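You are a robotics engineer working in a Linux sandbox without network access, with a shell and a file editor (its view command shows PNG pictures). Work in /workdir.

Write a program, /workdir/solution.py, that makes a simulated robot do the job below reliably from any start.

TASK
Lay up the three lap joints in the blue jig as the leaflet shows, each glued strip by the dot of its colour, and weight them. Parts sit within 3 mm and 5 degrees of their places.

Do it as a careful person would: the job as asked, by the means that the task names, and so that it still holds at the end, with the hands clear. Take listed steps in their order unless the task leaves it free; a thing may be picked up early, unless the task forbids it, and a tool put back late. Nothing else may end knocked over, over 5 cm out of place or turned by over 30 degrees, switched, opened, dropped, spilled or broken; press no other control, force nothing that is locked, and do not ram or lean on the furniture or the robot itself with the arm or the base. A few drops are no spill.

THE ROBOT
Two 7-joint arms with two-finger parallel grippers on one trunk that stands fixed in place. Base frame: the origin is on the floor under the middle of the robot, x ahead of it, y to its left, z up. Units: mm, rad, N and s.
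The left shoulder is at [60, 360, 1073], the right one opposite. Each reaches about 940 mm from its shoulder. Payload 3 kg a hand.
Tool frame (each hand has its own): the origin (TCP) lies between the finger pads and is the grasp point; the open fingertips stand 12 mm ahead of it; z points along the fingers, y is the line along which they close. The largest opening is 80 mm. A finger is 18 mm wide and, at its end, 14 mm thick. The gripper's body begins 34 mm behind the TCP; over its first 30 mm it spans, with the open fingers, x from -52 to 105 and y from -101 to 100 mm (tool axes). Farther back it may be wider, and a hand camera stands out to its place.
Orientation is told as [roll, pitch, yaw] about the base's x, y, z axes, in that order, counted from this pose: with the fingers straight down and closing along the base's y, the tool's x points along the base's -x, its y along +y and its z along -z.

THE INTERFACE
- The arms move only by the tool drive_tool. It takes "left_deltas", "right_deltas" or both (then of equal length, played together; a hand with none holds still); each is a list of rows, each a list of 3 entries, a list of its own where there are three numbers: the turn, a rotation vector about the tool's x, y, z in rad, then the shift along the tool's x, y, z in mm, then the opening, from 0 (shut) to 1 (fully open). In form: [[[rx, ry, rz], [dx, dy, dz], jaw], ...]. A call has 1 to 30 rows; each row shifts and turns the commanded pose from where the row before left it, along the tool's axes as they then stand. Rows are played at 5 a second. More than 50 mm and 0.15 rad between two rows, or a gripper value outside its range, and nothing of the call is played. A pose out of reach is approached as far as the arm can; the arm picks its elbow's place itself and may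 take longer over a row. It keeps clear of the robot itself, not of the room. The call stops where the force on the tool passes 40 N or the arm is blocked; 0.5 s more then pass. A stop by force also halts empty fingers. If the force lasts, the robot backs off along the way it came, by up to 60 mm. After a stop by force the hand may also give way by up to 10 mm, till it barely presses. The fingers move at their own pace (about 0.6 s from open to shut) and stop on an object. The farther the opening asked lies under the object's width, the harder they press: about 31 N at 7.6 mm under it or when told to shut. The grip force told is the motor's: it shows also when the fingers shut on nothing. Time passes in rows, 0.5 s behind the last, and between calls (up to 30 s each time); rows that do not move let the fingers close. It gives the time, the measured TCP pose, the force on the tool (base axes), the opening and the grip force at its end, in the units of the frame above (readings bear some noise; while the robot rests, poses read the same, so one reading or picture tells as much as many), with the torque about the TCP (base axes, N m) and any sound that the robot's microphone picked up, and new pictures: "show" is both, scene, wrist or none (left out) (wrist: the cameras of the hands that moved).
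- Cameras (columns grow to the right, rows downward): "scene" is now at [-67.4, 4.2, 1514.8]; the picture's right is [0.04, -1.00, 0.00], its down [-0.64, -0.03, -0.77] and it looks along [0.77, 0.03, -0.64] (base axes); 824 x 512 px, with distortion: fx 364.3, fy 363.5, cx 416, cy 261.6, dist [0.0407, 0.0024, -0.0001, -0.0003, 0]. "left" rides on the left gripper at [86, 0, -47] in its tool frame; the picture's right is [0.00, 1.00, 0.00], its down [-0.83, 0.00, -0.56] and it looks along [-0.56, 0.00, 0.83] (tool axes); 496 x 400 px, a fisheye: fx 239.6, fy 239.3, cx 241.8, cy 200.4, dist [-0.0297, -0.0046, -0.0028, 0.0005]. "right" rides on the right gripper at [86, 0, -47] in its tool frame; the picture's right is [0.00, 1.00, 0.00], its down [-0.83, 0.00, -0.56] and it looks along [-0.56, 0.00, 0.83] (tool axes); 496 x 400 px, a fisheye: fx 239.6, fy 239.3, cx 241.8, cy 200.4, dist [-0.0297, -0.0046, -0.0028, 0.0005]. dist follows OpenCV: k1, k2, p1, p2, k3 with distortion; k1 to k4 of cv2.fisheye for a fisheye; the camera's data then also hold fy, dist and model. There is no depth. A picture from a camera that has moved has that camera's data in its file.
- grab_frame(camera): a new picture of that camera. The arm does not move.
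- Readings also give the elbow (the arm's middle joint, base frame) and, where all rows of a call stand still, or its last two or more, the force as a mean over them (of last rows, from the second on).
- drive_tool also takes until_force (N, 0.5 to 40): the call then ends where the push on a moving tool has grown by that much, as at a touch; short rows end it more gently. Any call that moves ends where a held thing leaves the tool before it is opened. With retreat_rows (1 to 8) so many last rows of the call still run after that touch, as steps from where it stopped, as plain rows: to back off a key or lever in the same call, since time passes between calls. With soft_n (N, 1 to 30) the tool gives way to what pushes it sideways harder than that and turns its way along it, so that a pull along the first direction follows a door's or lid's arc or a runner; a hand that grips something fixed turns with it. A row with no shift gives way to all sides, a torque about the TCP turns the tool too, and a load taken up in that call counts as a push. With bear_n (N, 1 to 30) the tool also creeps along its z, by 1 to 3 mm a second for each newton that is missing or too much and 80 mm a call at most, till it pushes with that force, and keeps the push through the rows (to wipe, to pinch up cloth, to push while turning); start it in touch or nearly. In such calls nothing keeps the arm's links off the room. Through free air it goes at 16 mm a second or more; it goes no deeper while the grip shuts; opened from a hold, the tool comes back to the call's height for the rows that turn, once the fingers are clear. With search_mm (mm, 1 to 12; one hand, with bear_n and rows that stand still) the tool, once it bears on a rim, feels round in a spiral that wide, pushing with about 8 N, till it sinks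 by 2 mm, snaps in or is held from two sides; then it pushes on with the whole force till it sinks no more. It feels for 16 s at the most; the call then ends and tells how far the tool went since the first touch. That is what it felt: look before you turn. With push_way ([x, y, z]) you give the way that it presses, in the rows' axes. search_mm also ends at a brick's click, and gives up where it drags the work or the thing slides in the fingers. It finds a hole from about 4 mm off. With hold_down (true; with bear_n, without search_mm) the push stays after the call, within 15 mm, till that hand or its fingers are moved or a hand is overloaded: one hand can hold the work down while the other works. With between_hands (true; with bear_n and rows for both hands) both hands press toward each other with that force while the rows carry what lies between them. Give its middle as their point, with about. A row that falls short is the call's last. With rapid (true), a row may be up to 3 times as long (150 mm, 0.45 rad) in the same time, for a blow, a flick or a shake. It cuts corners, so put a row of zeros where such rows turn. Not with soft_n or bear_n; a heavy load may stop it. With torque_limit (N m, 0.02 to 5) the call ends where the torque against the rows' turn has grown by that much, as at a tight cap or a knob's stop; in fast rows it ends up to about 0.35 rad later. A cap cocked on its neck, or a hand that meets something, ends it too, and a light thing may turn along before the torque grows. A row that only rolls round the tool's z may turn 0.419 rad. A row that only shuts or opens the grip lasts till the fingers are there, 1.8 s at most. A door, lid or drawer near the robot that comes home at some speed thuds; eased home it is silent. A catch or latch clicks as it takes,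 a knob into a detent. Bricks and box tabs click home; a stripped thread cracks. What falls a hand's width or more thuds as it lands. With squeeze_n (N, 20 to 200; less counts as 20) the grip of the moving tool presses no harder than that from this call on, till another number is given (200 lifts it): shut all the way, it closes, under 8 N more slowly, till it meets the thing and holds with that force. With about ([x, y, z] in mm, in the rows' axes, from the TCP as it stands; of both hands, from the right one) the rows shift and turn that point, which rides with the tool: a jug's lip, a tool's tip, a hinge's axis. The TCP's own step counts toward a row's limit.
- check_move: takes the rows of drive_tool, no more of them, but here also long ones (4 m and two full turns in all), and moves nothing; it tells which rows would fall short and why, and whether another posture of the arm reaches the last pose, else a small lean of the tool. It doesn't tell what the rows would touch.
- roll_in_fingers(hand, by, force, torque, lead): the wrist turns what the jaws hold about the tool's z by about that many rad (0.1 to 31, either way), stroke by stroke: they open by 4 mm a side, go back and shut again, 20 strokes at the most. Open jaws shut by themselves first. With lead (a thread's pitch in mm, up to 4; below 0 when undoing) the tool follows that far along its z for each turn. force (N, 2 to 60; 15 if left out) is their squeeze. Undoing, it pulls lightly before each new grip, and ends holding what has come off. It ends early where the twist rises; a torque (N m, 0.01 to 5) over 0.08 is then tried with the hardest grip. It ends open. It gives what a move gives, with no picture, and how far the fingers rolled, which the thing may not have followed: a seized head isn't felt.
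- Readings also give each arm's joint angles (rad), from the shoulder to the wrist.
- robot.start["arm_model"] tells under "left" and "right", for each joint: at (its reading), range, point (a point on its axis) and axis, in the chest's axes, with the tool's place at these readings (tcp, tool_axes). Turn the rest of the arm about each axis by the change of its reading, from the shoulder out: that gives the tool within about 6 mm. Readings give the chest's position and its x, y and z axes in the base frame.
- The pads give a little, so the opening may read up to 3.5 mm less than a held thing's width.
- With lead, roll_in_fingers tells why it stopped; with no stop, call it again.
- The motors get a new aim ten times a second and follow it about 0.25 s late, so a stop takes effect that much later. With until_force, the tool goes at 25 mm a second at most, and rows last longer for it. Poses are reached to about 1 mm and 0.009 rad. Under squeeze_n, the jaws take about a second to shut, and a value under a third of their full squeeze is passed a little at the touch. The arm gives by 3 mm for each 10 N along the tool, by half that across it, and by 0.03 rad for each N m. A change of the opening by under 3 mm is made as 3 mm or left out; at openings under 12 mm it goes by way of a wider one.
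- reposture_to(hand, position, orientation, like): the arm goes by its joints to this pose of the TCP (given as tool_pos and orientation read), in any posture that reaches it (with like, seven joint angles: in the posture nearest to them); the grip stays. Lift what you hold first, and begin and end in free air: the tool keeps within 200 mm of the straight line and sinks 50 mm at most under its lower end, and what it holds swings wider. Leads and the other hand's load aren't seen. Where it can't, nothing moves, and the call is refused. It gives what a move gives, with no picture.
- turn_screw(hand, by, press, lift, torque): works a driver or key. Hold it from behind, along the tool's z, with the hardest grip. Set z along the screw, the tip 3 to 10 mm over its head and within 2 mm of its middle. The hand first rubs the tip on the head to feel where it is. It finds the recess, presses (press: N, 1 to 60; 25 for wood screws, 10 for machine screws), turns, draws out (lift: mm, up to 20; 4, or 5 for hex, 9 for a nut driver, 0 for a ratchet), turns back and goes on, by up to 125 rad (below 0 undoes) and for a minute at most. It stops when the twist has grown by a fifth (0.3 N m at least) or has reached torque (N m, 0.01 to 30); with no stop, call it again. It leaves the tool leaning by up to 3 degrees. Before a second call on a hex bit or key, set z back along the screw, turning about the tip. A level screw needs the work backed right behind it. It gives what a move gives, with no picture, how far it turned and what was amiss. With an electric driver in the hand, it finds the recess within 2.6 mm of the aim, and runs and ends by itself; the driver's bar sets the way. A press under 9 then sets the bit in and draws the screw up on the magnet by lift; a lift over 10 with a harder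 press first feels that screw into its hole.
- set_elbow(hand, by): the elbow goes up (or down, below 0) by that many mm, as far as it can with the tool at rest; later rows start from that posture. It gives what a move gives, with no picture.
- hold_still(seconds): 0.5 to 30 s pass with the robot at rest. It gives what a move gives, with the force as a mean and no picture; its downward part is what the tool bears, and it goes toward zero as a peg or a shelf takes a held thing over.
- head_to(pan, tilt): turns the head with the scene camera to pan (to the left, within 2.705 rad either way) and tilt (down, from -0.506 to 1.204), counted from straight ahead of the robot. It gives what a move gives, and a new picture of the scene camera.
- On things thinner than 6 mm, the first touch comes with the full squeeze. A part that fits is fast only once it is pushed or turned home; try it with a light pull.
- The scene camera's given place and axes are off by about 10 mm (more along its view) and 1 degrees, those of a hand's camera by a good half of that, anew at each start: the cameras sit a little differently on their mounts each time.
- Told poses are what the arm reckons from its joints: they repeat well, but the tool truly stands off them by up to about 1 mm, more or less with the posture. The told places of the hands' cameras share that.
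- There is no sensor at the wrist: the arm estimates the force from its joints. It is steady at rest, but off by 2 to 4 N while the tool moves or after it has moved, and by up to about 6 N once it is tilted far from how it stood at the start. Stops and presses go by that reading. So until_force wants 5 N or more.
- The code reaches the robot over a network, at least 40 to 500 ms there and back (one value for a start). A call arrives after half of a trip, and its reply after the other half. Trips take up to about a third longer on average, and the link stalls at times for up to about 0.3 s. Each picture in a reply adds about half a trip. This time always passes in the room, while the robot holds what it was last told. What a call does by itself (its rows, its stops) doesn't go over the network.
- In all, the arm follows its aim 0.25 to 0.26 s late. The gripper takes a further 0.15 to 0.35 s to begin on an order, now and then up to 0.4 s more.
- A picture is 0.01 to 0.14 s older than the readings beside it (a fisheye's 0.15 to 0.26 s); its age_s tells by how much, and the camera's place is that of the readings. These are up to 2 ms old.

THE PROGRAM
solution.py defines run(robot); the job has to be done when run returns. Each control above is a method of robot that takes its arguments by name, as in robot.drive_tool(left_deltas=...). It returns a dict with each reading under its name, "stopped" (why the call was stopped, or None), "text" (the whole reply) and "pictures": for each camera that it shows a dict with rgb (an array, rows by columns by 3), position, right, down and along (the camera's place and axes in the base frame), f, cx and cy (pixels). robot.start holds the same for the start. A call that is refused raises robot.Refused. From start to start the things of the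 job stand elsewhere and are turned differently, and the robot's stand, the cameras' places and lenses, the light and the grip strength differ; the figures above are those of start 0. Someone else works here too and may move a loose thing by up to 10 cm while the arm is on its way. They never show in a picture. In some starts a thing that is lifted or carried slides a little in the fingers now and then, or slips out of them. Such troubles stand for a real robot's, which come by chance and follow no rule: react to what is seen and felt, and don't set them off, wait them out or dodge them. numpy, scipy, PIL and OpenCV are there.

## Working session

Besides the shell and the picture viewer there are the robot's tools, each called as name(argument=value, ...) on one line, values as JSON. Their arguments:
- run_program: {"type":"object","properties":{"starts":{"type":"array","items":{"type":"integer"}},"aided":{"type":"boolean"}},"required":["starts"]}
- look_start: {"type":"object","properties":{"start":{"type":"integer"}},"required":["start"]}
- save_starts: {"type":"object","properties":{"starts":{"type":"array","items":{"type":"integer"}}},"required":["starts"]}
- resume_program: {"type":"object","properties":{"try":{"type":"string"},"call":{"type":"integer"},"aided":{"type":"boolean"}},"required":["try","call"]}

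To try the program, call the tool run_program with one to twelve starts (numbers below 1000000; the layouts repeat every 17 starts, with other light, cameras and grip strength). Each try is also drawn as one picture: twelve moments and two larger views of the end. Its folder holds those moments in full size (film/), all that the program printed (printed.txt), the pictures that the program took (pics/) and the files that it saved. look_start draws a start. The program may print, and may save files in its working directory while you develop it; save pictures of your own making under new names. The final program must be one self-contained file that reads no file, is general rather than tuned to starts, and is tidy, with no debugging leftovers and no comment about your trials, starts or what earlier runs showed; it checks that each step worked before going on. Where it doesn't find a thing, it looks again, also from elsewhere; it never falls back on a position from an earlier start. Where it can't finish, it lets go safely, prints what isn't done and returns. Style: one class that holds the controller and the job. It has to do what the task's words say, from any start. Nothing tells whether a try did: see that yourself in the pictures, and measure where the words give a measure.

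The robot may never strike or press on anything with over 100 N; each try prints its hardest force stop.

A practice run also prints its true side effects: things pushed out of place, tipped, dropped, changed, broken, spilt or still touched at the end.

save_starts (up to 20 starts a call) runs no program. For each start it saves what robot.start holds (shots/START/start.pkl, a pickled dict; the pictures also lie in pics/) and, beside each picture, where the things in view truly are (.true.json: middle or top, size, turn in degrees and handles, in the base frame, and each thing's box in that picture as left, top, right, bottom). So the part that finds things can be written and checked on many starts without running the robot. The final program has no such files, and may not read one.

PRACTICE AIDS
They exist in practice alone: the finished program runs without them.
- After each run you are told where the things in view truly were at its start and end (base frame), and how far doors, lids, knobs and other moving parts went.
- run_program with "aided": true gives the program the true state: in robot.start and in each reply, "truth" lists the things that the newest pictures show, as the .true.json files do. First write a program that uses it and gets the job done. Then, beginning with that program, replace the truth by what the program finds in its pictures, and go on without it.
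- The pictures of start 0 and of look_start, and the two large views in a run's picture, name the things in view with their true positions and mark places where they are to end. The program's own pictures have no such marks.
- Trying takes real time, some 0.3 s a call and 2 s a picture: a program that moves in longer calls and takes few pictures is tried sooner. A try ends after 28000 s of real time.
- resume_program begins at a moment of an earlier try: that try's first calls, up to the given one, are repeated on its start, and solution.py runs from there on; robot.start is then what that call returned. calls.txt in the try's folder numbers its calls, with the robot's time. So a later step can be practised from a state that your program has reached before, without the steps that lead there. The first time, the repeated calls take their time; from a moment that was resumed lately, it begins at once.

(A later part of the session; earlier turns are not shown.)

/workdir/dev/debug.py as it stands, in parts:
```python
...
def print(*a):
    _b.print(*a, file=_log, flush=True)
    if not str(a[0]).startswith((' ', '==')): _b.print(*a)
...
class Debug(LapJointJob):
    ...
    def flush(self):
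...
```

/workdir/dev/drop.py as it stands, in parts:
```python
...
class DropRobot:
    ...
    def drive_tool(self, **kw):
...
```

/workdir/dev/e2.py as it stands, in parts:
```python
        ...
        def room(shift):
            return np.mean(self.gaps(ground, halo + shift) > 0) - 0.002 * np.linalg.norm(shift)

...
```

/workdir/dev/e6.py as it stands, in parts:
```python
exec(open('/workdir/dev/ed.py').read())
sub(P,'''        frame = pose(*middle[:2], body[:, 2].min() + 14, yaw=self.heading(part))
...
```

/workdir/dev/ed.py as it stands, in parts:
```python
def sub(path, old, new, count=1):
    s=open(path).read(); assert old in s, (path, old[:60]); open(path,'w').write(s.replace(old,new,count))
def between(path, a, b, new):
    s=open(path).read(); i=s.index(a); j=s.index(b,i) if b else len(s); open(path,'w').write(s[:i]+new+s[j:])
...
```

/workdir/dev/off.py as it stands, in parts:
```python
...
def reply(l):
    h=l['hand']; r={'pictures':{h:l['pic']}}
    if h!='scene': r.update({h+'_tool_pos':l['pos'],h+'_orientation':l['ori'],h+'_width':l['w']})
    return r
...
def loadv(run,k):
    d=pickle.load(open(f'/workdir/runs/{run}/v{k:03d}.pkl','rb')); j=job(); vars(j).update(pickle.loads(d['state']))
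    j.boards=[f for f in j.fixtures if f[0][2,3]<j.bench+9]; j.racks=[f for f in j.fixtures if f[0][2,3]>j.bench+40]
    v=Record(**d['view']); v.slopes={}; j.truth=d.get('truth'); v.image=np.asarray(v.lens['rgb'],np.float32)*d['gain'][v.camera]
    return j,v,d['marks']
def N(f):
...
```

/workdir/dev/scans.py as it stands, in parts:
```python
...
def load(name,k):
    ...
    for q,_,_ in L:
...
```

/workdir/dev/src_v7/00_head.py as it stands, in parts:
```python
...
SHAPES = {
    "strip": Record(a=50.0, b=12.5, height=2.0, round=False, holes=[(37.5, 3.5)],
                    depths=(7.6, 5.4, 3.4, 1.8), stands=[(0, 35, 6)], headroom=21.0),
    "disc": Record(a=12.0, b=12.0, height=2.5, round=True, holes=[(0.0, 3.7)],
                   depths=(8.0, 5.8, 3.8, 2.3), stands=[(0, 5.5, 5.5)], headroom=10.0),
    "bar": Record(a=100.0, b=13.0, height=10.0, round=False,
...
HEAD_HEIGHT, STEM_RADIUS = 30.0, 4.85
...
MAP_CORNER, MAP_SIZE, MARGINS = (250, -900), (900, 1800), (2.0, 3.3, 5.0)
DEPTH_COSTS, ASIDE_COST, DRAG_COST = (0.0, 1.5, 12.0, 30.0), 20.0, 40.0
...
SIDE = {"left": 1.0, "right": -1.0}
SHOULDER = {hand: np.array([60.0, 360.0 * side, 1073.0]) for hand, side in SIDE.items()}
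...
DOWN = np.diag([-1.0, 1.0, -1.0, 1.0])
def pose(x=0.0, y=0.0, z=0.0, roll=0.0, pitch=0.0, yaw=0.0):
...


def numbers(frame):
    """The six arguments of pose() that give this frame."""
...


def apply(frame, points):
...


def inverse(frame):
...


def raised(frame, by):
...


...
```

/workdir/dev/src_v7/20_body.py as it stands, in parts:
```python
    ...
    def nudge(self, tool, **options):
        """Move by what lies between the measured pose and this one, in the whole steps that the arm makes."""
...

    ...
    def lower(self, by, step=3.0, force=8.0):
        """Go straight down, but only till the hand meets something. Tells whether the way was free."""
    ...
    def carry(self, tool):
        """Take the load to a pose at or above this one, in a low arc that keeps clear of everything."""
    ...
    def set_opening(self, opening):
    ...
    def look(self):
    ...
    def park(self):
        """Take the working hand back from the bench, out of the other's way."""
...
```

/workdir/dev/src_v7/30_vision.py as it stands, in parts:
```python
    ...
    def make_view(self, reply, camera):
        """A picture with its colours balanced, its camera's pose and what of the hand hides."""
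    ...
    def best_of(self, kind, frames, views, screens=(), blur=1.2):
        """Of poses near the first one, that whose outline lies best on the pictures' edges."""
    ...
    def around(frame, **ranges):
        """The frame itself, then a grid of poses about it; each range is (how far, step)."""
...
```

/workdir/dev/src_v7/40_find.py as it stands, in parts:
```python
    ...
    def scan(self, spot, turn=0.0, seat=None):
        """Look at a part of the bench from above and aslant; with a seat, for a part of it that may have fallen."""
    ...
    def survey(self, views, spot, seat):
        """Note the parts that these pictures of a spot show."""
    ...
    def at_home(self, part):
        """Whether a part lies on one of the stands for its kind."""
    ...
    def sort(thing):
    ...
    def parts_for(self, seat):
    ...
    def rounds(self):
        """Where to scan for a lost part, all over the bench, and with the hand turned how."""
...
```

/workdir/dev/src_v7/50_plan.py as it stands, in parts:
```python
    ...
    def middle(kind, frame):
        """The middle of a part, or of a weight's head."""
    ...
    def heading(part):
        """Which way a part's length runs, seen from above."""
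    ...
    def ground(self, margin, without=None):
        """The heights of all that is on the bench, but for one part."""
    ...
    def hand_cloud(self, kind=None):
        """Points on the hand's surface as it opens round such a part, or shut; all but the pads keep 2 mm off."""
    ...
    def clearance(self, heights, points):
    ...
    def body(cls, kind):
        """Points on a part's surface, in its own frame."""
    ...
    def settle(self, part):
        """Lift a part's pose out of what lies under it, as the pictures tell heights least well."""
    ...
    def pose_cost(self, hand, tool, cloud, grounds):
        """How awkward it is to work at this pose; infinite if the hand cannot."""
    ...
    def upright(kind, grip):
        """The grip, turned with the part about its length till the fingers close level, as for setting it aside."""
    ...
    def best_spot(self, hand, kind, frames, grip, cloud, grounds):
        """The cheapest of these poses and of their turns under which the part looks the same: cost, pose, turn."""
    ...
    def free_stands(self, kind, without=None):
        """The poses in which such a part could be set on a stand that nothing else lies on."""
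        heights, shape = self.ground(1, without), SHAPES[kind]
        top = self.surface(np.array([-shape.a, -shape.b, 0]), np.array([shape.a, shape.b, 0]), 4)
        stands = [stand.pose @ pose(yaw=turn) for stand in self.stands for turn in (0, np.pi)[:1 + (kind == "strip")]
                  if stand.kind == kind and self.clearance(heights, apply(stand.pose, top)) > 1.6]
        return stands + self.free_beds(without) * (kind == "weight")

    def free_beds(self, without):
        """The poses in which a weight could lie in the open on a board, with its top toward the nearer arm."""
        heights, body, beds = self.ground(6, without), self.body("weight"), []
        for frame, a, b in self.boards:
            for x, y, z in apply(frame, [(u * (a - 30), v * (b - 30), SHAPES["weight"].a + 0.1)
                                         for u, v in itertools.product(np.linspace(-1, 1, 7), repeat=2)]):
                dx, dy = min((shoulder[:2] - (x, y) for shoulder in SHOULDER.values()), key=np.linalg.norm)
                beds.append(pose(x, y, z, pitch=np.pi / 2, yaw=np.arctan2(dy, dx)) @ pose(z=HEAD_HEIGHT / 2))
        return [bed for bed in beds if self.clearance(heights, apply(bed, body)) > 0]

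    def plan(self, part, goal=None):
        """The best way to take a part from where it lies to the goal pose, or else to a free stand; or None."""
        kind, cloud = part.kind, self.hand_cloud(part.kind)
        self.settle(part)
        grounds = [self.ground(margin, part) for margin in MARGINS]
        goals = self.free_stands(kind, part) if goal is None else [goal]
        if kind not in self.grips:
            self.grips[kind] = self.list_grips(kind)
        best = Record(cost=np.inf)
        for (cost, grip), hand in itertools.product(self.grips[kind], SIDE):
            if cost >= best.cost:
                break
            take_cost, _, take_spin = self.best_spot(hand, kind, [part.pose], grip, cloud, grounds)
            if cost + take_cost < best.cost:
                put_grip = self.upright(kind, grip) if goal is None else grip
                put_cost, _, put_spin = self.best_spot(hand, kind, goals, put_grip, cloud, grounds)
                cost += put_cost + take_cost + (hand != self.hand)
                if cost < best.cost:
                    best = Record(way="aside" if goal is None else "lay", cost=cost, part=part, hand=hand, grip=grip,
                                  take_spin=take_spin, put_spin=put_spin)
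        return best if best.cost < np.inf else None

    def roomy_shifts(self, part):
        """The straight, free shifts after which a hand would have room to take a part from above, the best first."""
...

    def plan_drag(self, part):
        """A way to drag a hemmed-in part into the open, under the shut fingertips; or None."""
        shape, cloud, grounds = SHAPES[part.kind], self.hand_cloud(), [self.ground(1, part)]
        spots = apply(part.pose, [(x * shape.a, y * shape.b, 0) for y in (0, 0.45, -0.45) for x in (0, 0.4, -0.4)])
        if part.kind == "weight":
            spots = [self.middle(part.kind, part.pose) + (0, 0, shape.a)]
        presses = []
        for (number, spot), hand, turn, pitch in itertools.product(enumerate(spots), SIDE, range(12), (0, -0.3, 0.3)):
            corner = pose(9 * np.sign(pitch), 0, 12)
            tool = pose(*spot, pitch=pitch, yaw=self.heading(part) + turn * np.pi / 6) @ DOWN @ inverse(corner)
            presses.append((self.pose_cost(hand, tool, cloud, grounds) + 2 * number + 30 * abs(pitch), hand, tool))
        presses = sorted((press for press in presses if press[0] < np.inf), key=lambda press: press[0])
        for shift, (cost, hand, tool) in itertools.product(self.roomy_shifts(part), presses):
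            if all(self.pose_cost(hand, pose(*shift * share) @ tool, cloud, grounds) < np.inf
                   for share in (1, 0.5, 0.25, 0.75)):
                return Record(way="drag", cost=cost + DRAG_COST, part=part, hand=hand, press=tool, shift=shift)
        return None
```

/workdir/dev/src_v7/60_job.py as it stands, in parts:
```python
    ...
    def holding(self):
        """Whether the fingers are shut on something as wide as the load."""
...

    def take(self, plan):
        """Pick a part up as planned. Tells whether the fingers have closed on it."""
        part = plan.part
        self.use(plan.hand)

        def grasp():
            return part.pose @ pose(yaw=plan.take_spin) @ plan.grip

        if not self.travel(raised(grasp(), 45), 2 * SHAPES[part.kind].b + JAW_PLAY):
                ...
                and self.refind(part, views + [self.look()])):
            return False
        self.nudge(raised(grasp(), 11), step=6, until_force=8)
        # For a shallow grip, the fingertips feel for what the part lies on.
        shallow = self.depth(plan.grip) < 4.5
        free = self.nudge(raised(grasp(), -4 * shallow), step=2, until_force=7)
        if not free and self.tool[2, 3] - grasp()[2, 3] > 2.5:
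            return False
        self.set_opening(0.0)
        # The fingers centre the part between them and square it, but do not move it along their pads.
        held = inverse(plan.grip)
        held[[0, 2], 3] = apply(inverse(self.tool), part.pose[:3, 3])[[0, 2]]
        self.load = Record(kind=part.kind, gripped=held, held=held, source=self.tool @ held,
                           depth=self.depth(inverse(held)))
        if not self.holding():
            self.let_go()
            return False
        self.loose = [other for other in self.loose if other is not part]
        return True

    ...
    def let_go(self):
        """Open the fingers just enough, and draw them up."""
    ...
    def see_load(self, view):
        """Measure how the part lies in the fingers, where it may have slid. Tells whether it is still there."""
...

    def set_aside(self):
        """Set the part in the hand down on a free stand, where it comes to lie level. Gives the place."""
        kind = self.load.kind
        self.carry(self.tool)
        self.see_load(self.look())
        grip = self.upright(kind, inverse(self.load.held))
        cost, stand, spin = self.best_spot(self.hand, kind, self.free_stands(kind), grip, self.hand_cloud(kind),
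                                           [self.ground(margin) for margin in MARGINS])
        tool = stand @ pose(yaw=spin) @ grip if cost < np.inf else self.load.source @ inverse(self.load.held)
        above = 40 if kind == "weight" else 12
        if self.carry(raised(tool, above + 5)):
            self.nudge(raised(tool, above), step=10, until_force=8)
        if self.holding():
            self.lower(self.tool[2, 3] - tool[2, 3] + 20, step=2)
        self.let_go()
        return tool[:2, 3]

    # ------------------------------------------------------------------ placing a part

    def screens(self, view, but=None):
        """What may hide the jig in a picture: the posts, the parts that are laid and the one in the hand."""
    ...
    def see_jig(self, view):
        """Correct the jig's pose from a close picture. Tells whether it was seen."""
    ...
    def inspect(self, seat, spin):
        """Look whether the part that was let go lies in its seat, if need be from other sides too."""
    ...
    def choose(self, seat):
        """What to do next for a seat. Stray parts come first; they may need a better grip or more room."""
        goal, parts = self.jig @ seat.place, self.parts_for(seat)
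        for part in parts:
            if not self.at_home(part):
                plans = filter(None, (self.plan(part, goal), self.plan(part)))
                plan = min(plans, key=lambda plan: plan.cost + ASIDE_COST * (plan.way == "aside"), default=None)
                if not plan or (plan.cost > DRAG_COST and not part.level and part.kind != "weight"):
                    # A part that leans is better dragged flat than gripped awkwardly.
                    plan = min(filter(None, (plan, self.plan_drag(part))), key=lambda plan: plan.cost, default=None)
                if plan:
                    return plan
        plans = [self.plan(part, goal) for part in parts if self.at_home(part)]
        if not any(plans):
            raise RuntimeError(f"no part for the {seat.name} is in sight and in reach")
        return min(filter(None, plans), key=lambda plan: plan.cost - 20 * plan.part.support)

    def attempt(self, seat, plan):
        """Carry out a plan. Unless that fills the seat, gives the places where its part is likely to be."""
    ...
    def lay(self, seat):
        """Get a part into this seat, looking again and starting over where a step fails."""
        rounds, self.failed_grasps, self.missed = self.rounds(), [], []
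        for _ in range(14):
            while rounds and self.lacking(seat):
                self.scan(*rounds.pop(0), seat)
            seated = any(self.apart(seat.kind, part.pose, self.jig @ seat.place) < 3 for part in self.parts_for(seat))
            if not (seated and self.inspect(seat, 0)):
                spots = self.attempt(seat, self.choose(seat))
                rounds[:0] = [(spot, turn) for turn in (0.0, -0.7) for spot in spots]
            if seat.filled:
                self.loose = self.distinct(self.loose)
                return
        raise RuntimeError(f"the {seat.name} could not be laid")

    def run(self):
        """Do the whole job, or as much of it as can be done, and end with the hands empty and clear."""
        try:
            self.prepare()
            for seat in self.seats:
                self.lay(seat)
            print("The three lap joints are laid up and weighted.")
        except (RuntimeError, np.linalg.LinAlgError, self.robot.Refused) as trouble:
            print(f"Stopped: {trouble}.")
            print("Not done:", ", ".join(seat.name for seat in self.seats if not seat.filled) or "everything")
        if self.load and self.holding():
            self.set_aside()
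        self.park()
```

```bash
cd /workdir; cat > solution.py <<'E'
import numpy as np, pickle
def run(robot):
    s = robot.start
    print({k: v for k, v in s.items() if k.startswith('right') or k in ('time_s', 'stopped')})
    print(s['text'][:1500])
    still = [[0, 0, 0], [0, 0, 0], 0.0]
    r = robot.drive_tool(right_deltas=[still] * 3, show='wrist')
    print(r['right_width'], r['right_grasp_force'], r['right_tool_pos'], r['right_orientation'])
    print([ (t['name'], t['centre'], t['tilt'], t['yaw']) for t in r.get('truth', []) if 'disc' in t['name']])
    r = robot.drive_tool(left_deltas=[still] * 8)
    print('empty left', r['left_width'], r['left_grasp_force'])
E
```

```text
(no output)
```

resume_program(try="032_start172", call=143, aided=true)

```text
start 172: the program ran to its end; ended at 304 s after 2 calls; force stops 0; side effects: lj pad1 is still touched; picture: runs/034_start172/film.png
truly, at the start (base frame, mm): bonding jig middle [704.0, -164.0, 864.0], turned -172.0 degrees; glued aluminium strip middle [763.0, 86.0, 847.0], turned -92.0 degrees; spacer disc middle [699.0, -373.0, 847.0], turned -83.0 degrees; plain aluminium strip middle [766.0, 206.0, 847.0], turned -92.0 degrees; plunger weight middle [765.0, -364.0, 873.0], turned -83.0 degrees; glued copper strip middle [651.0, 209.0, 847.0], turned -92.0 degrees; spacer disc middle [706.0, -427.0, 847.0], turned -83.0 degrees; plain copper strip middle [705.0, 88.0, 847.0], turned -92.0 degrees; plunger weight middle [772.0, -419.0, 873.0], turned -83.0 degrees; glued laminate strip middle [709.0, 207.0, 847.0], turned -92.0 degrees; spacer disc middle [713.0, -482.0, 847.0], turned -83.0 degrees; plain laminate strip middle [647.0, 89.0, 847.0], turned -92.0 degrees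; plunger weight middle [779.0, -474.0, 873.0], turned -83.0 degrees; guide bar middle [647.0, -435.0, 851.0], turned -83.0 degrees; parts board middle [702.0, -428.0, 853.0], turned -83.0 degrees; leaflet middle [973.0, -205.0, 963.0], turned -85.0 degrees
truly, at the end (base frame, mm): bonding jig middle [702.0, -103.0, 864.0], turned -173.0 degrees; glued aluminium strip middle [739.0, -48.0, 855.0], turned -173.0 degrees; spacer disc middle [622.0, -114.0, 855.0], turned 2.0 degrees; plain aluminium strip middle [766.0, 206.0, 847.0], turned -92.0 degrees; plunger weight middle [765.0, -364.0, 873.0], turned -83.0 degrees; glued copper strip middle [745.0, -98.0, 855.0], turned -173.0 degrees; spacer disc middle [619.0, -66.0, 873.0], turned 10.0 degrees; plain copper strip middle [705.0, 88.0, 847.0], turned -92.0 degrees; plunger weight middle [772.0, -419.0, 873.0], turned -83.0 degrees; glued laminate strip middle [751.0, -146.0, 855.0], turned -173.0 degrees; spacer disc middle [627.0, -162.0, 855.0], turned -59.0 degrees; plain laminate strip middle [647.0, 89.0, 847.0], turned -92.0 degrees; plunger weight middle [779.0, -474.0, 873.0], turned -83.0 degrees; guide bar middle [647.0, -435.0, 851.0], turned -83.0 degrees; parts board middle [701.0, 148.0, 838.0], turned -92.0 degrees; second island drawer middle [732.0, -330.0, 659.0], slid to 0.0 (shut 0.0, open 360.0)
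truly, parts that move: second island drawer slides from 0 (shut) to 360 (open) mm: 0 at the start, 0 to 0 on the way, 0 at the end
{'stopped': None, 'time_s': 299.8, 'right_tool_pos': [614.1, -67.1, 888.1], 'right_orientation': [-0.005, -0.174, 0.235], 'right_ft_force': [0.8, -7.0, 1.6], 'right_mean force': [0.74, -7.24, 1.45], 'right_wrist_torque': [-0.02, -0.2, 0.07], 'right_width': 2.8, 'right_grasp_force': 33.5, 'right_joint angles': [0.504, 0.417, -0.014, 2.058, -0.093, 0.501, 0.335], 'right_elbow': [239.0, -262.9, 1327.9], "right joints allow a turn about the tool's z of": [2.443, -4.538]}
time_s: 299.8
left_tool_pos: [429.0, 480.6, 1130.2]
left_orientation: [-0.005, -0.002, -0.003]
left_ft_force: [-0.6, -1.3, 0.8]
left_mean force: [-0.63, -1.25, 0.82]
left_wrist_torque: [0.15, -0.22, 0.02]
left_width: 80.0
left_grasp_force: 0.1
left_joint angles: [-0.796, -0.585, 0.403, 2.436, 0.236, 1.26, -0.531]
left_elbow: [5.8, 257.9, 1378.0]
right_tool_pos: [614.1, -67.1, 888.1]
right_orientation: [-0.005, -0.174, 0.235]
right_ft_force: [0.8, -7.0, 1.6]
right_mean force: [0.74, -7.24, 1.45]
right_wrist_torque: [-0.02, -0.2, 0.07]
right_width: 2.8
right_grasp_force: 33.5
right_joint angles: [0.504, 0.417, -0.014, 2.058, -0.093, 0.501, 0.335]
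right_elbow: [239.0, -262.9, 1327.9]
right joints allow a turn about the tool's z of: [2.443, -4.538]
chest position: [-0.1, -0.1, 1072.9]
chest axes: [[1.0, 0.0, 0.0], [0.0, 1.0, 0.0002], [0.0, -0.0002, 1.0]]
head pan, tilt: [0.0, 0.698]
2.8 33.9 [614.3, -67.0, 888.3] [-0.005, -0.174, 0.235]
[('spacer disc', [622.0, -114.0, 855.0], 0, 2.0), ('spacer disc', [619.0, -66.0, 873.0], 88, 10.0), ('spacer disc', [627.0, -163.0, 855.0], 0, -59.0)]
empty left 0.0 23.5
```

```bash
cd /workdir; cp dev/final_v3.py solution.py; grep -n "== LAY\|TAKE\|fit disc" runs/033_start172/log.txt | sed -n 1,40p | cut -c1-170; cat dev/off.py; cat dev/t41.py; cat shots/0/pics/*scene.true.json 2>/dev/null | python -c "
import json,sys
for t in json.load(sys.stdin):
    if 'board' in t['name'] or 'jig' in t['name']: print(t)
" 
```

```text
49:== LAY glued green strip
51:  TAKE right cost 34.2 grip [4.29 0.71 8.16 | -5.5 -24.9 2.3] spins 0 0 part [707.95 206.89 848.79 | 0.0 -0.0 88.4]
105:== LAY glued orange strip
106:  TAKE right cost 11.6 grip [0.01 0.00 6.32 | 0.0 -15.0 0.0] spins 0 0 part [650.19 208.80 848.79 | 0.0 -0.0 88.2]
148:== LAY glued silver strip
149:  TAKE left cost 13.4 grip [7.20 0.00 6.75 | 0.0 20.0 180.0] spins 0 0 part [762.24 84.70 849.12 | 0.0 0.0 88.7]
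188:== LAY disc of the green joint
189:  TAKE right cost 5.3 grip [0.00 0.00 4.00 | 0.0 -0.0 0.0] spins 48 186 part [713.90 -482.82 848.57 | 0.0 0.0 -0.2]
194:    v37 fit disc [714.11 -481.99 848.37 | -0.0 0.0 -0.2] d [0.20 -0.17 -0.20 | -0.0 0.0 0.0] sup 1.00 [1. 1.]
196:    v38 fit disc [713.98 -482.16 848.90 | 0.0 0.0 -0.2] d [-1.13 -1.18 0.53 | 0.0 0.0 -0.0] sup 1.00 [1. 1.]
204:    v39 fit disc [627.34 -225.40 881.66 | 0.3 0.2 13.6] d [0.27 -0.43 0.66 | 0.0 0.1 -0.0] sup 0.93 [1.  0.9]
205:    v39 fit disc [627.34 -225.40 881.66 | 0.3 0.2 13.6] d [0.27 -0.43 0.66 | 0.0 0.1 -0.0] sup 0.93 [1.  0.9]
209:    v40 fit disc [630.48 -224.73 871.78 | -0.1 0.2 13.6] d [0.32 -0.35 0.88 | 0.0 -0.0 0.0] sup 0.96 [1.  0.9]
210:    v40 fit disc [630.63 -225.01 871.86 | -0.1 0.3 13.6] d [0.14 -0.22 0.30 | 0.1 0.0 -0.0] sup 0.96 [1.  0.9]
215:    v41 fit disc [630.98 -224.62 857.12 | -0.3 0.2 13.6] d [0.27 -0.52 0.71 | -0.0 0.1 0.0] sup 0.78 [0.8 0.7]
216:    v41 fit disc [631.11 -224.87 857.24 | -0.2 0.2 13.6] d [0.02 -0.45 -0.04 | 0.0 0.1 -0.0] sup 0.87 [0.9 0.9]
221:    v42 fit disc [631.18 -224.88 856.95 | 0.0 0.4 13.8] d [0.86 -0.05 0.00 | 0.0 0.4 0.0] sup 0.89 [1.  0.8]
223:== LAY disc of the orange joint
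224:  TAKE right cost 2.7 grip [0.00 0.00 4.00 | 0.0 -0.0 0.0] spins 330 180 part [699.61 -373.09 848.40 | 0.0 0.0 -0.0]
226:    v43 fit disc [700.57 -374.16 848.31 | -0.0 0.0 -0.0] d [-0.05 -0.07 -0.09 | -0.0 0.0 -0.0] sup 1.00 [1. 1.]
228:    v44 fit disc [700.27 -373.95 849.00 | -0.0 0.0 -0.0] d [-1.30 0.22 0.69 | -0.0 0.0 0.0] sup 1.00 [1. 1.]
236:    v45 fit disc [621.85 -176.66 881.39 | 0.1 0.4 7.7] d [0.10 -0.35 0.18 | -0.0 0.1 0.0] sup 1.00 [1. 1.]
237:    v45 fit disc [621.85 -176.66 881.39 | 0.1 0.4 7.7] d [0.10 -0.35 0.18 | -0.0 0.1 0.0] sup 1.00 [1. 1.]
241:    v46 fit disc [624.10 -174.77 871.62 | -0.0 -0.1 7.7] d [0.11 -0.35 0.22 | -0.0 0.1 0.0] sup 1.00 [1. 1.]
242:    v46 fit disc [624.14 -174.90 871.61 | -0.0 -0.0 7.7] d [0.04 -0.15 0.04 | -0.0 0.1 0.0] sup 1.00 [1. 1.]
247:    v47 fit disc [624.54 -174.54 857.19 | -0.0 -0.1 7.7] d [0.03 -0.52 -0.00 | -0.0 0.0 0.0] sup 0.91 [1.  0.9]
248:    v47 fit disc [624.58 -174.65 857.19 | -0.0 -0.1 7.7] d [-0.05 -0.28 -0.23 | -0.0 0.0 0.0] sup 0.91 [1.  0.9]
253:    v48 fit disc [624.34 -174.68 856.65 | 0.2 0.4 7.8] d [0.64 0.50 -0.32 | 0.2 0.4 -0.0] sup 0.96 [1.  0.9]
255:== LAY disc of the silver joint
256:  TAKE right cost 6.9 grip [-1.16 0.00 5.38 | 0.0 -10.0 0.0] spins 12 186 part [706.76 -428.08 848.59 | 0.0 0.0 0.1]
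258:    v49 fit disc [707.46 -427.87 848.66 | 0.0 -0.0 0.1] d [-0.30 0.21 0.07 | 0.0 -0.0 0.0] sup 1.00 [1. 1.]
260:    v50 fit disc [707.02 -428.00 849.28 | 0.0 0.0 0.1] d [-1.44 -0.13 0.62 | 0.0 0.0 0.0] sup 0.98 [1. 1.]
268:    v51 fit disc [616.56 -125.85 881.38 | 0.2 -0.1 13.7] d [0.15 -0.20 0.60 | -0.1 0.1 0.0] sup 0.96 [1.  0.9]
269:    v51 fit disc [616.56 -125.85 881.38 | 0.2 -0.1 13.7] d [0.15 -0.20 0.60 | -0.1 0.1 0.0] sup 0.96 [1.  0.9]
273:    v52 fit disc [617.84 -125.88 871.64 | 0.2 -0.3 13.7] d [0.11 -0.22 0.45 | -0.1 0.0 0.0] sup 0.96 [1.  0.9]
274:    v52 fit disc [617.88 -125.93 871.70 | 0.1 -0.2 13.7] d [-0.01 -0.08 -0.09 | -0.1 0.0 0.0] sup 0.96 [1.  0.9]
279:    v53 fit disc [618.37 -125.62 857.76 | 0.2 -0.2 13.7] d [0.14 -0.27 0.58 | -0.1 0.0 0.0] sup 0.76 [0.9 0.6]
280:    v53 fit disc [618.41 -125.70 857.81 | 0.1 -0.2 13.7] d [0.04 -0.14 0.17 | -0.1 -0.0 -0.0] sup 0.84 [0.9 0.8]
281:    v53 fit disc [623.61 -123.96 847.64 | 0.2 24.1 13.9] d [0.05 0.05 -0.28 | -0.1 -0.9 -0.0] sup 0.78 [0.6 1. ]
286:    v54 fit disc [618.27 -126.12 857.30 | 0.2 0.5 13.7] d [0.88 -0.38 0.37 | 0.2 0.5 -0.0] sup 0.93 [1.  0.9]
import sys,pickle,time,glob; sys.path.insert(0,'/workdir/dev')
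exec(''.join(open(f).read() for f in sorted(glob.glob('/workdir/src/[0-8]*.py'))))
from lay import layout
np.set_printoptions(precision=2,suppress=True,linewidth=170)
def job():
    return LapJointJob(Record(start=pickle.load(open('/workdir/shots/0/start.pkl','rb'))))
def reply(l):
    h=l['hand']; r={'pictures':{h:l['pic']}}
    if h!='scene': r.update({h+'_tool_pos':l['pos'],h+'_orientation':l['ori'],h+'_width':l['w']})
    return r
def draw(j,v,items,scale=2):
    im=cv2.resize(np.clip(v.image,0,255).astype(np.uint8),None,fx=scale,fy=scale,interpolation=cv2.INTER_CUBIC)
    for it in items:
        kind,fr=it[:2]; scr=it[2] if len(it)>2 else ()
        f=j.edges(v,kind,fr,2,scr)
        at=j.project(v,apply(fr,f.own))
        for p,g in zip(at,f.good&(np.abs(f.offset)<1.3)):
            cv2.circle(im,(int((p[0]+.5)*scale),int((p[1]+.5)*scale)),1,(0,255,0) if g else (255,0,255),-1)
    return im
def save(ims,name='dev/a.png',cols=2):
    while len(ims)%cols: ims=ims+[np.zeros_like(ims[0])]
    cv2.imwrite(name,np.vstack([np.hstack(ims[i:i+cols]) for i in range(0,len(ims),cols)])[...,::-1])
def loadv(run,k):
    d=pickle.load(open(f'/workdir/runs/{run}/v{k:03d}.pkl','rb')); j=job(); vars(j).update(pickle.loads(d['state']))
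    j.boards=[f for f in j.fixtures if f[0][2,3]<j.bench+9]; j.racks=[f for f in j.fixtures if f[0][2,3]>j.bench+40]
    v=Record(**d['view']); v.slopes={}; j.truth=d.get('truth'); v.image=np.asarray(v.lens['rgb'],np.float32)*d['gain'][v.camera]
    return j,v,d['marks']
def N(f):
    v=numbers(f); return '[%.2f %.2f %.2f | %.1f %.1f %.1f]'%(*v[:3],*np.degrees(v[3:]))
from off import *
import json
j,v0,_=loadv('031_start157',84)
rel=inverse(v0.tool)@v0.told
print('gripped',N(DOWN@j.load.gripped))
ims=[]
for ks in ((292,294,296,298,300,303,305,307),(337,339,341,343,345,347,349,351)):
    j.load.held=j.load.gripped; j.holding=lambda:True; j.load.depth=26
    for k in ks:
        f=f'/workdir/runs/030_start157/pics/{k:03d}_right'
        p=json.load(open(f+'.json')); p['rgb']=cv2.imread(f+'.png')[...,::-1]
        told=np.eye(4); told[:3,:3]=Rotation.from_matrix(np.stack([p[x] for x in ('right','down','along')],1)).as_matrix(); told[:3,3]=p['position']
        tool=told@inverse(rel); n=numbers(tool@DOWN)
        v=j.make_view({'pictures':{'right':p},'right_tool_pos':n[:3],'right_orientation':n[3:],'right_width':28.8},'right')
        j.see_load(v); h=j.load.held
        fit=j.fit('bare weight',v.tool@h,[v],(1e-5,)*6)
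        print(k,'tool pitch %.1f'%np.degrees(n[4]),'held',N(DOWN@h),'tip',apply(DOWN@h,[0,0,-66]).round(2),np.array(list(fit.shares.values())).round(1))
        if ks[0]==292: ims.append(draw(j,v,[('bare weight',v.tool@h)],4)[700:1500,750:1220])
save(ims,'/workdir/dev/a.png',4)Traceback (most recent call last):
  File "<string>", line 4, in <module>
    if 'board' in t['name'] or 'jig' in t['name']: print(t)
                  ~^^^^^^^^
TypeError: string indices must be integers, not 'str'
```

```bash
cd /workdir; python - <<'E'
import json,glob
f=glob.glob('shots/0/pics/*scene*.true.json')[0]
d=json.load(open(f)); print(d.keys())
for k,v in d.items():
    if isinstance(v,list):
        for t in v:
            if isinstance(t,dict) and ('board' in t['name'] or 'jig' in t['name']): print(t)
E
cat > dev/t50.py <<'E'
from off import *
import json
def pview(j,run,k,hand,rel,w=80):
    f=f'/workdir/runs/{run}/pics/{k:03d}_{hand}'
    p=json.load(open(f+'.json')); p['rgb']=cv2.imread(f+'.png')[...,::-1]
    told=np.eye(4); told[:3,:3]=Rotation.from_matrix(np.stack([p[x] for x in ('right','down','along')],1)).as_matrix(); told[:3,3]=p['position']
    tool=told@inverse(rel); n=numbers(tool@DOWN)
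    return j.make_view({'pictures':{hand:p},hand+'_tool_pos':n[:3],hand+'_orientation':n[3:],hand+'_width':w},hand)
def drawmap(j,name,part=None,extra=(),x=(480,900),y=(-620,320)):
    g=j.ground(0,part); i0,i1=x[0]-MAP_CORNER[0],x[1]-MAP_CORNER[0]; j0,j1=y[0]-MAP_CORNER[1],y[1]-MAP_CORNER[1]
    im=cv2.applyColorMap(np.clip((g-j.bench)*6,0,255).astype(np.uint8),cv2.COLORMAP_TURBO)
    for pts in extra:
        for p in pts: cv2.circle(im,(int(p[0]-MAP_CORNER[0]),int(p[1]-MAP_CORNER[1])),0,(255,255,255),-1)
    im=im[j0:j1,i0:i1].transpose(1,0,2)[::-1,::-1]
    cv2.imwrite(name,cv2.resize(im,None,fx=1.5,fy=1.5,interpolation=cv2.INTER_NEAREST))
if __name__=='__main__':
    j,v0,_=loadv('033_start172',51); rel=inverse(v0.tool)@v0.told; j.load=None
    vs=[pview(j,'032_start172',k,'right',rel) for k in (178,180,183)]
    j.jig=pose(702,-103,j.jig[2,3],yaw=np.radians(-173))
    j.jig=j.best_of('jig',j.around(j.jig,x=(6,1),y=(6,1),yaw=(0.03,0.01)),vs[:1],j.screens(vs[0]))
    print(j.see_jig(vs[0]),N(j.jig))
    seat=next(s for s in j.seats if not s.filled); print(seat.name)
    j.survey(vs,np.array([640,-170.]),seat)
    p=j.parts_for(seat)[0]; print(N(p.pose),p.level,p.support)
    pickle.dump(vars(j)|{'robot':None},open('/workdir/dev/s172.pkl','wb'))
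    for f in j.fixtures[-3:]: print(N(f[0]),f[1:])
    print(j.roomy_shifts(p)[:5])
    drawmap(j,'/workdir/dev/a.png',p,[apply(p.pose,j.body('disc'))])
E
cd dev; python t50.py
```

```text
dict_keys(['time_s', 'things'])
{'name': 'bonding jig', 'centre': [710.0, 50.0, 864.0], 'size': [240.0, 200.0, 68.0], 'yaw': -90.0, 'tilt': 0, 'foot_top_z': [830.0, 898.0], 'box': [362, 239, 452, 302]}
{'name': 'parts board', 'centre': [723.0, 339.0, 838.0], 'size': [240.0, 190.0, 16.0], 'yaw': -88.0, 'tilt': 0, 'foot_top_z': [830.0, 846.0], 'box': [258, 249, 356, 293]}
{'name': 'parts board', 'centre': [712.0, -254.0, 853.0], 'size': [220.0, 190.0, 46.0], 'yaw': -98.0, 'tilt': 0, 'foot_top_z': [830.0, 876.0], 'box': [475, 246, 561, 307]}
True [701.43 -103.57 854.37 | 0.0 0.0 -172.5]
disc of the silver joint
[683.80 8.57 834.28 | 0.0 0.0 -0.0] True 0.8273809523809523
[772.33 -419.26 876.79 | 0.0 0.0 97.1] (75.79524993896484, 14.647403717041016)
[706.21 146.73 838.79 | 0.0 0.0 88.4] (120.48040771484375, 95.53292846679688)
[710.58 -427.35 838.79 | 0.0 0.0 97.5] (110.00000762939453, 99.3096694946289)
[array([-54.,   0.,   0.]), array([-60.,   0.,   0.]), array([-66.,   0.,   0.]), array([-72.,   0.,   0.]), array([-78.,   0.,   0.])]
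```

View /workdir/dev/a.png

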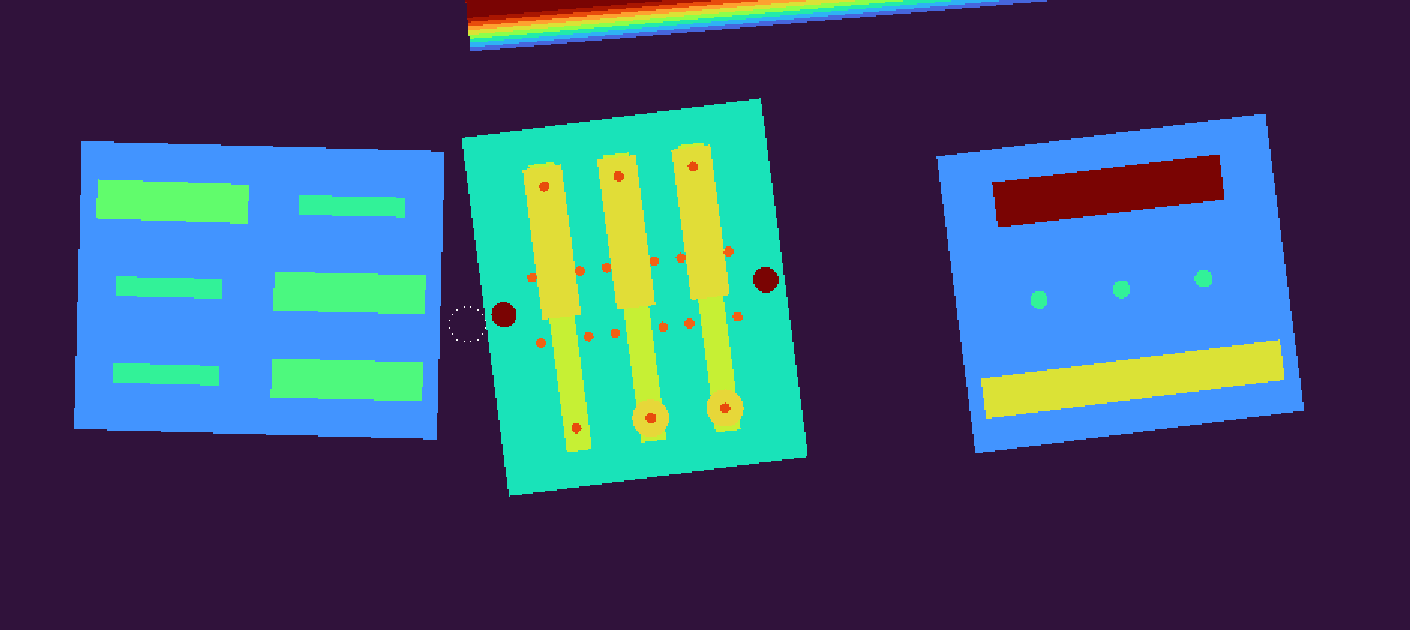

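```bash
cd /workdir/dev; cat > t51.py <<'E'
from t50 import *
j=job(); r=j.robot; vars(j).update(pickle.load(open('s172.pkl','rb'))); j.robot=r
seat=next(s for s in j.seats if not s.filled); part=j.parts_for(seat)[0]
j.settle(part); print(N(part.pose))
shape, cloud, grounds = SHAPES[part.kind], j.hand_cloud(), [j.ground(1, part)]
for offs,nt,pitches in (((0,.4,-.4),12,(0,-.3,.3)),((0,.4,-.4),24,(0,-.15,.15,-.3,.3)),((0,.35,-.35,.7,-.7),12,(0,-.15,.15,-.3,.3)),((0,.35,-.35,.7,-.7),24,(0,-.15,.15,-.3,.3))):
    t=time.time(); out=[]
    for x,y,hand,turn,pitch in itertools.product(offs,offs,SIDE,range(nt),pitches):
        if np.hypot(x,y)>.8: continue
        spot=apply(part.pose,(x*shape.a,y*shape.b,0))
        corner = pose(9 * np.sign(pitch), 0, 12)
        tool = pose(*spot, pitch=pitch, yaw=j.heading(part) + turn * 2*np.pi / nt) @ DOWN @ inverse(corner)
        c=j.pose_cost(hand,tool,cloud,grounds)
        if c<np.inf: out.append((round(c,1),x,y,hand,turn*360//nt,pitch,round(float(j.clearance(grounds[0],apply(tool,cloud))),1)))
    print(len(out),'%.1fs'%(time.time()-t),sorted(out)[:8])
E
python t51.py
```

```text
[683.80 8.57 834.28 | 0.0 0.0 -0.0]
0 0.0s []
6 0.2s [(np.float64(3.1), -0.4, -0.4, 'right', 90, 0.15, 0.8), (np.float64(3.1), 0, -0.4, 'right', 90, 0.15, 0.8), (np.float64(3.1), 0.4, -0.4, 'right', 90, 0.15, 0.8), (np.float64(6.8), 0.4, -0.4, 'left', 90, 0.15, 0.8), (np.float64(6.9), -0.4, -0.4, 'left', 90, 0.15, 0.8), (np.float64(6.9), 0, -0.4, 'left', 90, 0.15, 0.8)]
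16 0.2s [(np.float64(3.1), -0.7, -0.35, 'right', 90, 0.15, 0.8), (np.float64(3.1), -0.35, -0.7, 'right', 90, 0.15, 0.8), (np.float64(3.1), -0.35, -0.35, 'right', 90, 0.15, 0.8), (np.float64(3.1), 0, -0.7, 'right', 90, 0.15, 0.8), (np.float64(3.1), 0, -0.35, 'right', 90, 0.15, 0.8), (np.float64(3.1), 0.35, -0.7, 'right', 90, 0.15, 0.8), (np.float64(3.1), 0.35, -0.35, 'right', 90, 0.15, 0.8), (np.float64(3.1), 0.7, -0.35, 'right', 90, 0.15, 0.8)]
20 0.4s [(np.float64(1.2), -0.7, 0.35, 'right', 105, 0, 3.5), (np.float64(3.1), -0.7, -0.35, 'right', 90, 0.15, 0.8), (np.float64(3.1), -0.35, -0.7, 'right', 90, 0.15, 0.8), (np.float64(3.1), -0.35, -0.35, 'right', 90, 0.15, 0.8), (np.float64(3.1), 0, -0.7, 'right', 90, 0.15, 0.8), (np.float64(3.1), 0, -0.35, 'right', 90, 0.15, 0.8), (np.float64(3.1), 0.35, -0.7, 'right', 90, 0.15, 0.8), (np.float64(3.1), 0.35, -0.35, 'right', 90, 0.15, 0.8)]
```

```bash
cd /workdir; cat > /tmp/e.py <<'E'
exec(open('/workdir/dev/ed.py').read())
sub(P, '''        return stands + self.free_beds(without) * (kind == "weight")
''', '''        return stands + (self.free_beds(kind, 6, without) if kind == "weight" else [])
''')
between(P, '    def free_beds(', '    def plan(self', '''    def free_beds(self, kind, margin, without=None):
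        """The poses in which such a part could lie in the open on a board; a weight with its top toward an arm."""
        heights, body, shape, beds = self.ground(margin, without), self.body(kind), SHAPES[kind], []
        for (frame, a, b), u, v in itertools.product(self.boards, *[np.linspace(-1, 1, 7)] * 2):
            spot = frame @ pose(u * (a - 30), v * (b - 30), 0.1)
            if kind == "weight":
                dx, dy = min((shoulder[:2] - spot[:2, 3] for shoulder in SHOULDER.values()), key=np.linalg.norm)
                lying = pose(*spot[:3, 3], pitch=np.pi / 2, yaw=np.arctan2(dy, dx)) @ pose(z=HEAD_HEIGHT / 2)
                beds.append(raised(lying, shape.a))
            else:
                beds += [spot @ pose(z=shape.height, yaw=k * np.pi / 2) for k in range(1 if shape.round else 4)]
        return [bed for bed in beds if self.clearance(heights, apply(bed, body)) > 0]

''')
between(P, '    def plan_drag(', None, '''    def list_presses(self, part, cloud, grounds):
        """Ways to set the shut fingertips on a part, the plainest first: each a cost, a hand and the tool's pose."""
        shape, presses = SHAPES[part.kind], []
        spots = [(12 * np.hypot(x, y), apply(part.pose, (x * shape.a, y * shape.b, 0)))
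                 for x in (0, 0.4, -0.4) for y in (0, 0.4, -0.4, 0.7, -0.7)]
        if part.kind == "weight":
            spots = [(0, self.middle(part.kind, part.pose) + (0, 0, shape.a))]
        for (cost, spot), hand, turn, pitch in itertools.product(spots, SIDE, range(24), np.arange(-2, 3) * 0.15):
            corner = pose(9 * np.sign(pitch), 0, 12)
            tool = pose(*spot, pitch=pitch, yaw=self.heading(part) + turn * np.pi / 12) @ DOWN @ inverse(corner)
            presses.append((cost + 30 * abs(pitch) + self.pose_cost(hand, tool, cloud, grounds), hand, tool))
        return sorted((press for press in presses if press[0] < np.inf), key=lambda press: press[0])

    def plan_drag(self, part):
        """A way to drag a hemmed-in part into the open, if need be with little room for the hand; or None."""
        cloud, shifts = self.hand_cloud(), self.roomy_shifts(part)
        for margin, surcharge in ((1, 0), (-1.5, DRAG_COST)):
            grounds = [self.ground(margin, part)]
            for shift, (cost, hand, tool) in itertools.product(shifts, self.list_presses(part, cloud, grounds)):
                if all(self.pose_cost(hand, pose(*shift * share) @ tool, cloud, grounds) < np.inf
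                       for share in (1, 0.5, 0.25, 0.75)):
                    return Record(way="drag", cost=cost + DRAG_COST + surcharge, part=part, hand=hand, press=tool,
                                  shift=shift)
        return None

''')
sub(O, '''    def take(self, plan):''', '''    def pinching(self):
        """Whether the fingers still have the load in any way: as it was taken, or, in free air, by its faces."""
        free = self.clearance(self.ground(0), apply(self.tool, self.hand_cloud())) > 0
        return self.holding() or (free and self.reply[self.hand + "_width"] > 1)

    def take(self, plan):''')
between(O, '    def set_aside(', '    # ------------------------------------------------------------------ placing', '''    def resting_places(self):
        """Where the load can be set down so that it comes to lie level, and the tool's pose in such a place's frame."""
        kind = self.load.kind
        if self.see_load(self.look()):
            return self.free_stands(kind), self.upright(kind, inverse(self.load.held))
        # It has turned on edge and may stick out by its whole width. Set down at a lean, it falls flat.
        self.load.held = pose(z=2 * SHAPES[kind].b) @ self.load.gripped
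        beds = next(filter(None, (self.free_beds(kind, margin) for margin in (20, 14, 9, 5))), [])
        return beds, pose(z=self.load.depth + 10, roll=0.3) @ self.upright(kind, inverse(self.load.gripped))

    def set_aside(self):
        """Set the part in the hand down, on a free stand if it can be. Gives the place."""
        kind = self.load.kind
        self.carry(self.tool)
        places, grip = self.resting_places()
        cost, place, spin = self.best_spot(self.hand, kind, places, grip, self.hand_cloud(kind),
                                           [self.ground(margin) for margin in MARGINS])
        tool = place @ pose(yaw=spin) @ grip if cost < np.inf else self.load.source @ inverse(self.load.held)
        above = 40 if kind == "weight" else 12
        if self.carry(raised(tool, above + 5)):
            self.nudge(raised(tool, above), step=10, until_force=8)
        if self.pinching():
            self.lower(self.tool[2, 3] - tool[2, 3] + 20, step=2)
        self.let_go()
        return self.tool[:2, 3]

''')
sub(O, '''        """What to do next for a seat. Stray parts come first; they may need a better grip or more room."""''',
       '''        """What to do next for a seat, or None. Stray parts come first; they may need a better grip or more room."""''')
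sub(O, '''        plans = [self.plan(part, goal) for part in parts if self.at_home(part)]
        if not any(plans):
            raise RuntimeError(f"no part for the {seat.name} is in sight and in reach")
        return min(filter(None, plans), key=lambda plan: plan.cost - 20 * plan.part.support)
''', '''        plans = filter(None, (self.plan(part, goal) for part in parts if self.at_home(part)))
        return min(plans, key=lambda plan: plan.cost - 20 * plan.part.support, default=None)
''')
sub(O, '''        if self.holding():
            return [self.set_aside(), start]
        # The loss is felt some way after it happened.
        self.load = None
        return''', '''        self.set_opening(0.0)
        if self.pinching():
            return [self.set_aside(), start]
        self.let_go()
        # The loss is felt some way after it happened.
        return''')
sub(O, '''            if not (seated and self.inspect(seat, 0)):
                spots = self.attempt(seat, self.choose(seat))
                rounds[:0] = [(spot, turn) for turn in (0.0, -0.7) for spot in spots]
''', '''            if not (seated and self.inspect(seat, 0)):
                plan = self.choose(seat)
                if plan:
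                    spots = self.attempt(seat, plan)
                    rounds[:0] = [(spot, turn) for turn in (0.0, -0.7) for spot in spots]
                elif rounds:
                    # What no hand can get at may have been misjudged, and is looked for anew.
                    self.missed += [part.pose for part in self.parts_for(seat)]
                    self.loose = [part for part in self.loose if self.sort(part) != self.sort(seat)]
                else:
                    raise RuntimeError(f"no part for the {seat.name} is in sight and in reach")
''')
sub(O, '''        if self.load and self.holding():
            self.set_aside()
        self.park()''', '''        if self.load and self.pinching():
            self.set_aside()
        self.park()''')
E
python /tmp/e.py; awk 'length>120' src/*.py; head -3 src/60_job.py; cat > dev/res172.py <<'E'


# ---- practice-only: go on from a moment of the failed try
def run(robot):
    job = Debug(robot); aim = job.aim
    d = _pickle.load(open('/workdir/runs/033_start172/v051.pkl', 'rb')); vars(job).update(_pickle.loads(d['state']))
    job.aim = aim; job.jig = pose(701.43, -103.57, 854.37, yaw=np.radians(-172.5))
    job.opening = {h: 80.0 if robot.start[h + '_width'] > 70 else 0.0 for h in SIDE}
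    try:
        seat = next(s for s in job.seats if not s.filled)
        if job.opening['right'] == 0:
            job.set_opening(0.0); print(' pinching', job.pinching())
            spot = job.set_aside()
        else:
            job.load = None; spot = np.array([640., -170.])
        job.scan(spot, 0.0, seat)
        job.lay(seat); print('laid')
        job.park()
    except Exception:
        print(_tb.format_exc())
    job.flush()
E
dev/build.sh x dev/res172.py
```

```text
    # ------------------------------------------------------------------ taking a part

    def refind(self, part, views):
1673 solution.py
```

resume_program(try="032_start172", call=143, aided=true)

```text
start 172: the program ran to its end; ended at 380 s after 37 calls; force stops 0; side effects: none; picture: runs/035_start172/film.png
truly, at the start (base frame, mm): bonding jig middle [704.0, -164.0, 864.0], turned -172.0 degrees; glued aluminium strip middle [763.0, 86.0, 847.0], turned -92.0 degrees; spacer disc middle [699.0, -373.0, 847.0], turned -83.0 degrees; plain aluminium strip middle [766.0, 206.0, 847.0], turned -92.0 degrees; plunger weight middle [765.0, -364.0, 873.0], turned -83.0 degrees; glued copper strip middle [651.0, 209.0, 847.0], turned -92.0 degrees; spacer disc middle [706.0, -427.0, 847.0], turned -83.0 degrees; plain copper strip middle [705.0, 88.0, 847.0], turned -92.0 degrees; plunger weight middle [772.0, -419.0, 873.0], turned -83.0 degrees; glued laminate strip middle [709.0, 207.0, 847.0], turned -92.0 degrees; spacer disc middle [713.0, -482.0, 847.0], turned -83.0 degrees; plain laminate strip middle [647.0, 89.0, 847.0], turned -92.0 degrees; plunger weight middle [779.0, -474.0, 873.0], turned -83.0 degrees; guide bar middle [647.0, -435.0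, 851.0], turned -83.0 degrees; parts board middle [702.0, -428.0, 853.0], turned -83.0 degrees; leaflet middle [973.0, -205.0, 963.0], turned -85.0 degrees
truly, at the end (base frame, mm): bonding jig middle [702.0, -103.0, 864.0], turned -173.0 degrees; glued aluminium strip middle [739.0, -48.0, 855.0], turned -173.0 degrees; spacer disc middle [622.0, -114.0, 855.0], turned 2.0 degrees; plain aluminium strip middle [766.0, 206.0, 847.0], turned -92.0 degrees; plunger weight middle [765.0, -365.0, 873.0], turned -83.0 degrees; glued copper strip middle [745.0, -98.0, 855.0], turned -173.0 degrees; spacer disc middle [615.0, -63.0, 855.0], turned 65.0 degrees; plain copper strip middle [705.0, 88.0, 847.0], turned -92.0 degrees; plunger weight middle [772.0, -419.0, 873.0], turned -83.0 degrees; glued laminate strip middle [751.0, -146.0, 855.0], turned -173.0 degrees; spacer disc middle [627.0, -162.0, 855.0], turned -59.0 degrees; plain laminate strip middle [647.0, 89.0, 847.0], turned -92.0 degrees; plunger weight middle [779.0, -474.0, 873.0], turned -83.0 degrees; guide bar middle [647.0, -435.0, 851.0], turned -83.0 degrees; parts board middle [703.0, -428.0, 853.0], turned -83.0 degrees; small dumbbell middle [675.0, -749.0, 875.0], turned -90.0 degrees
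truly, parts that move: second island drawer slides from 0 (shut) to 360 (open) mm: 0 at the start, 0 to 0 on the way, 0 at the end
laid
```

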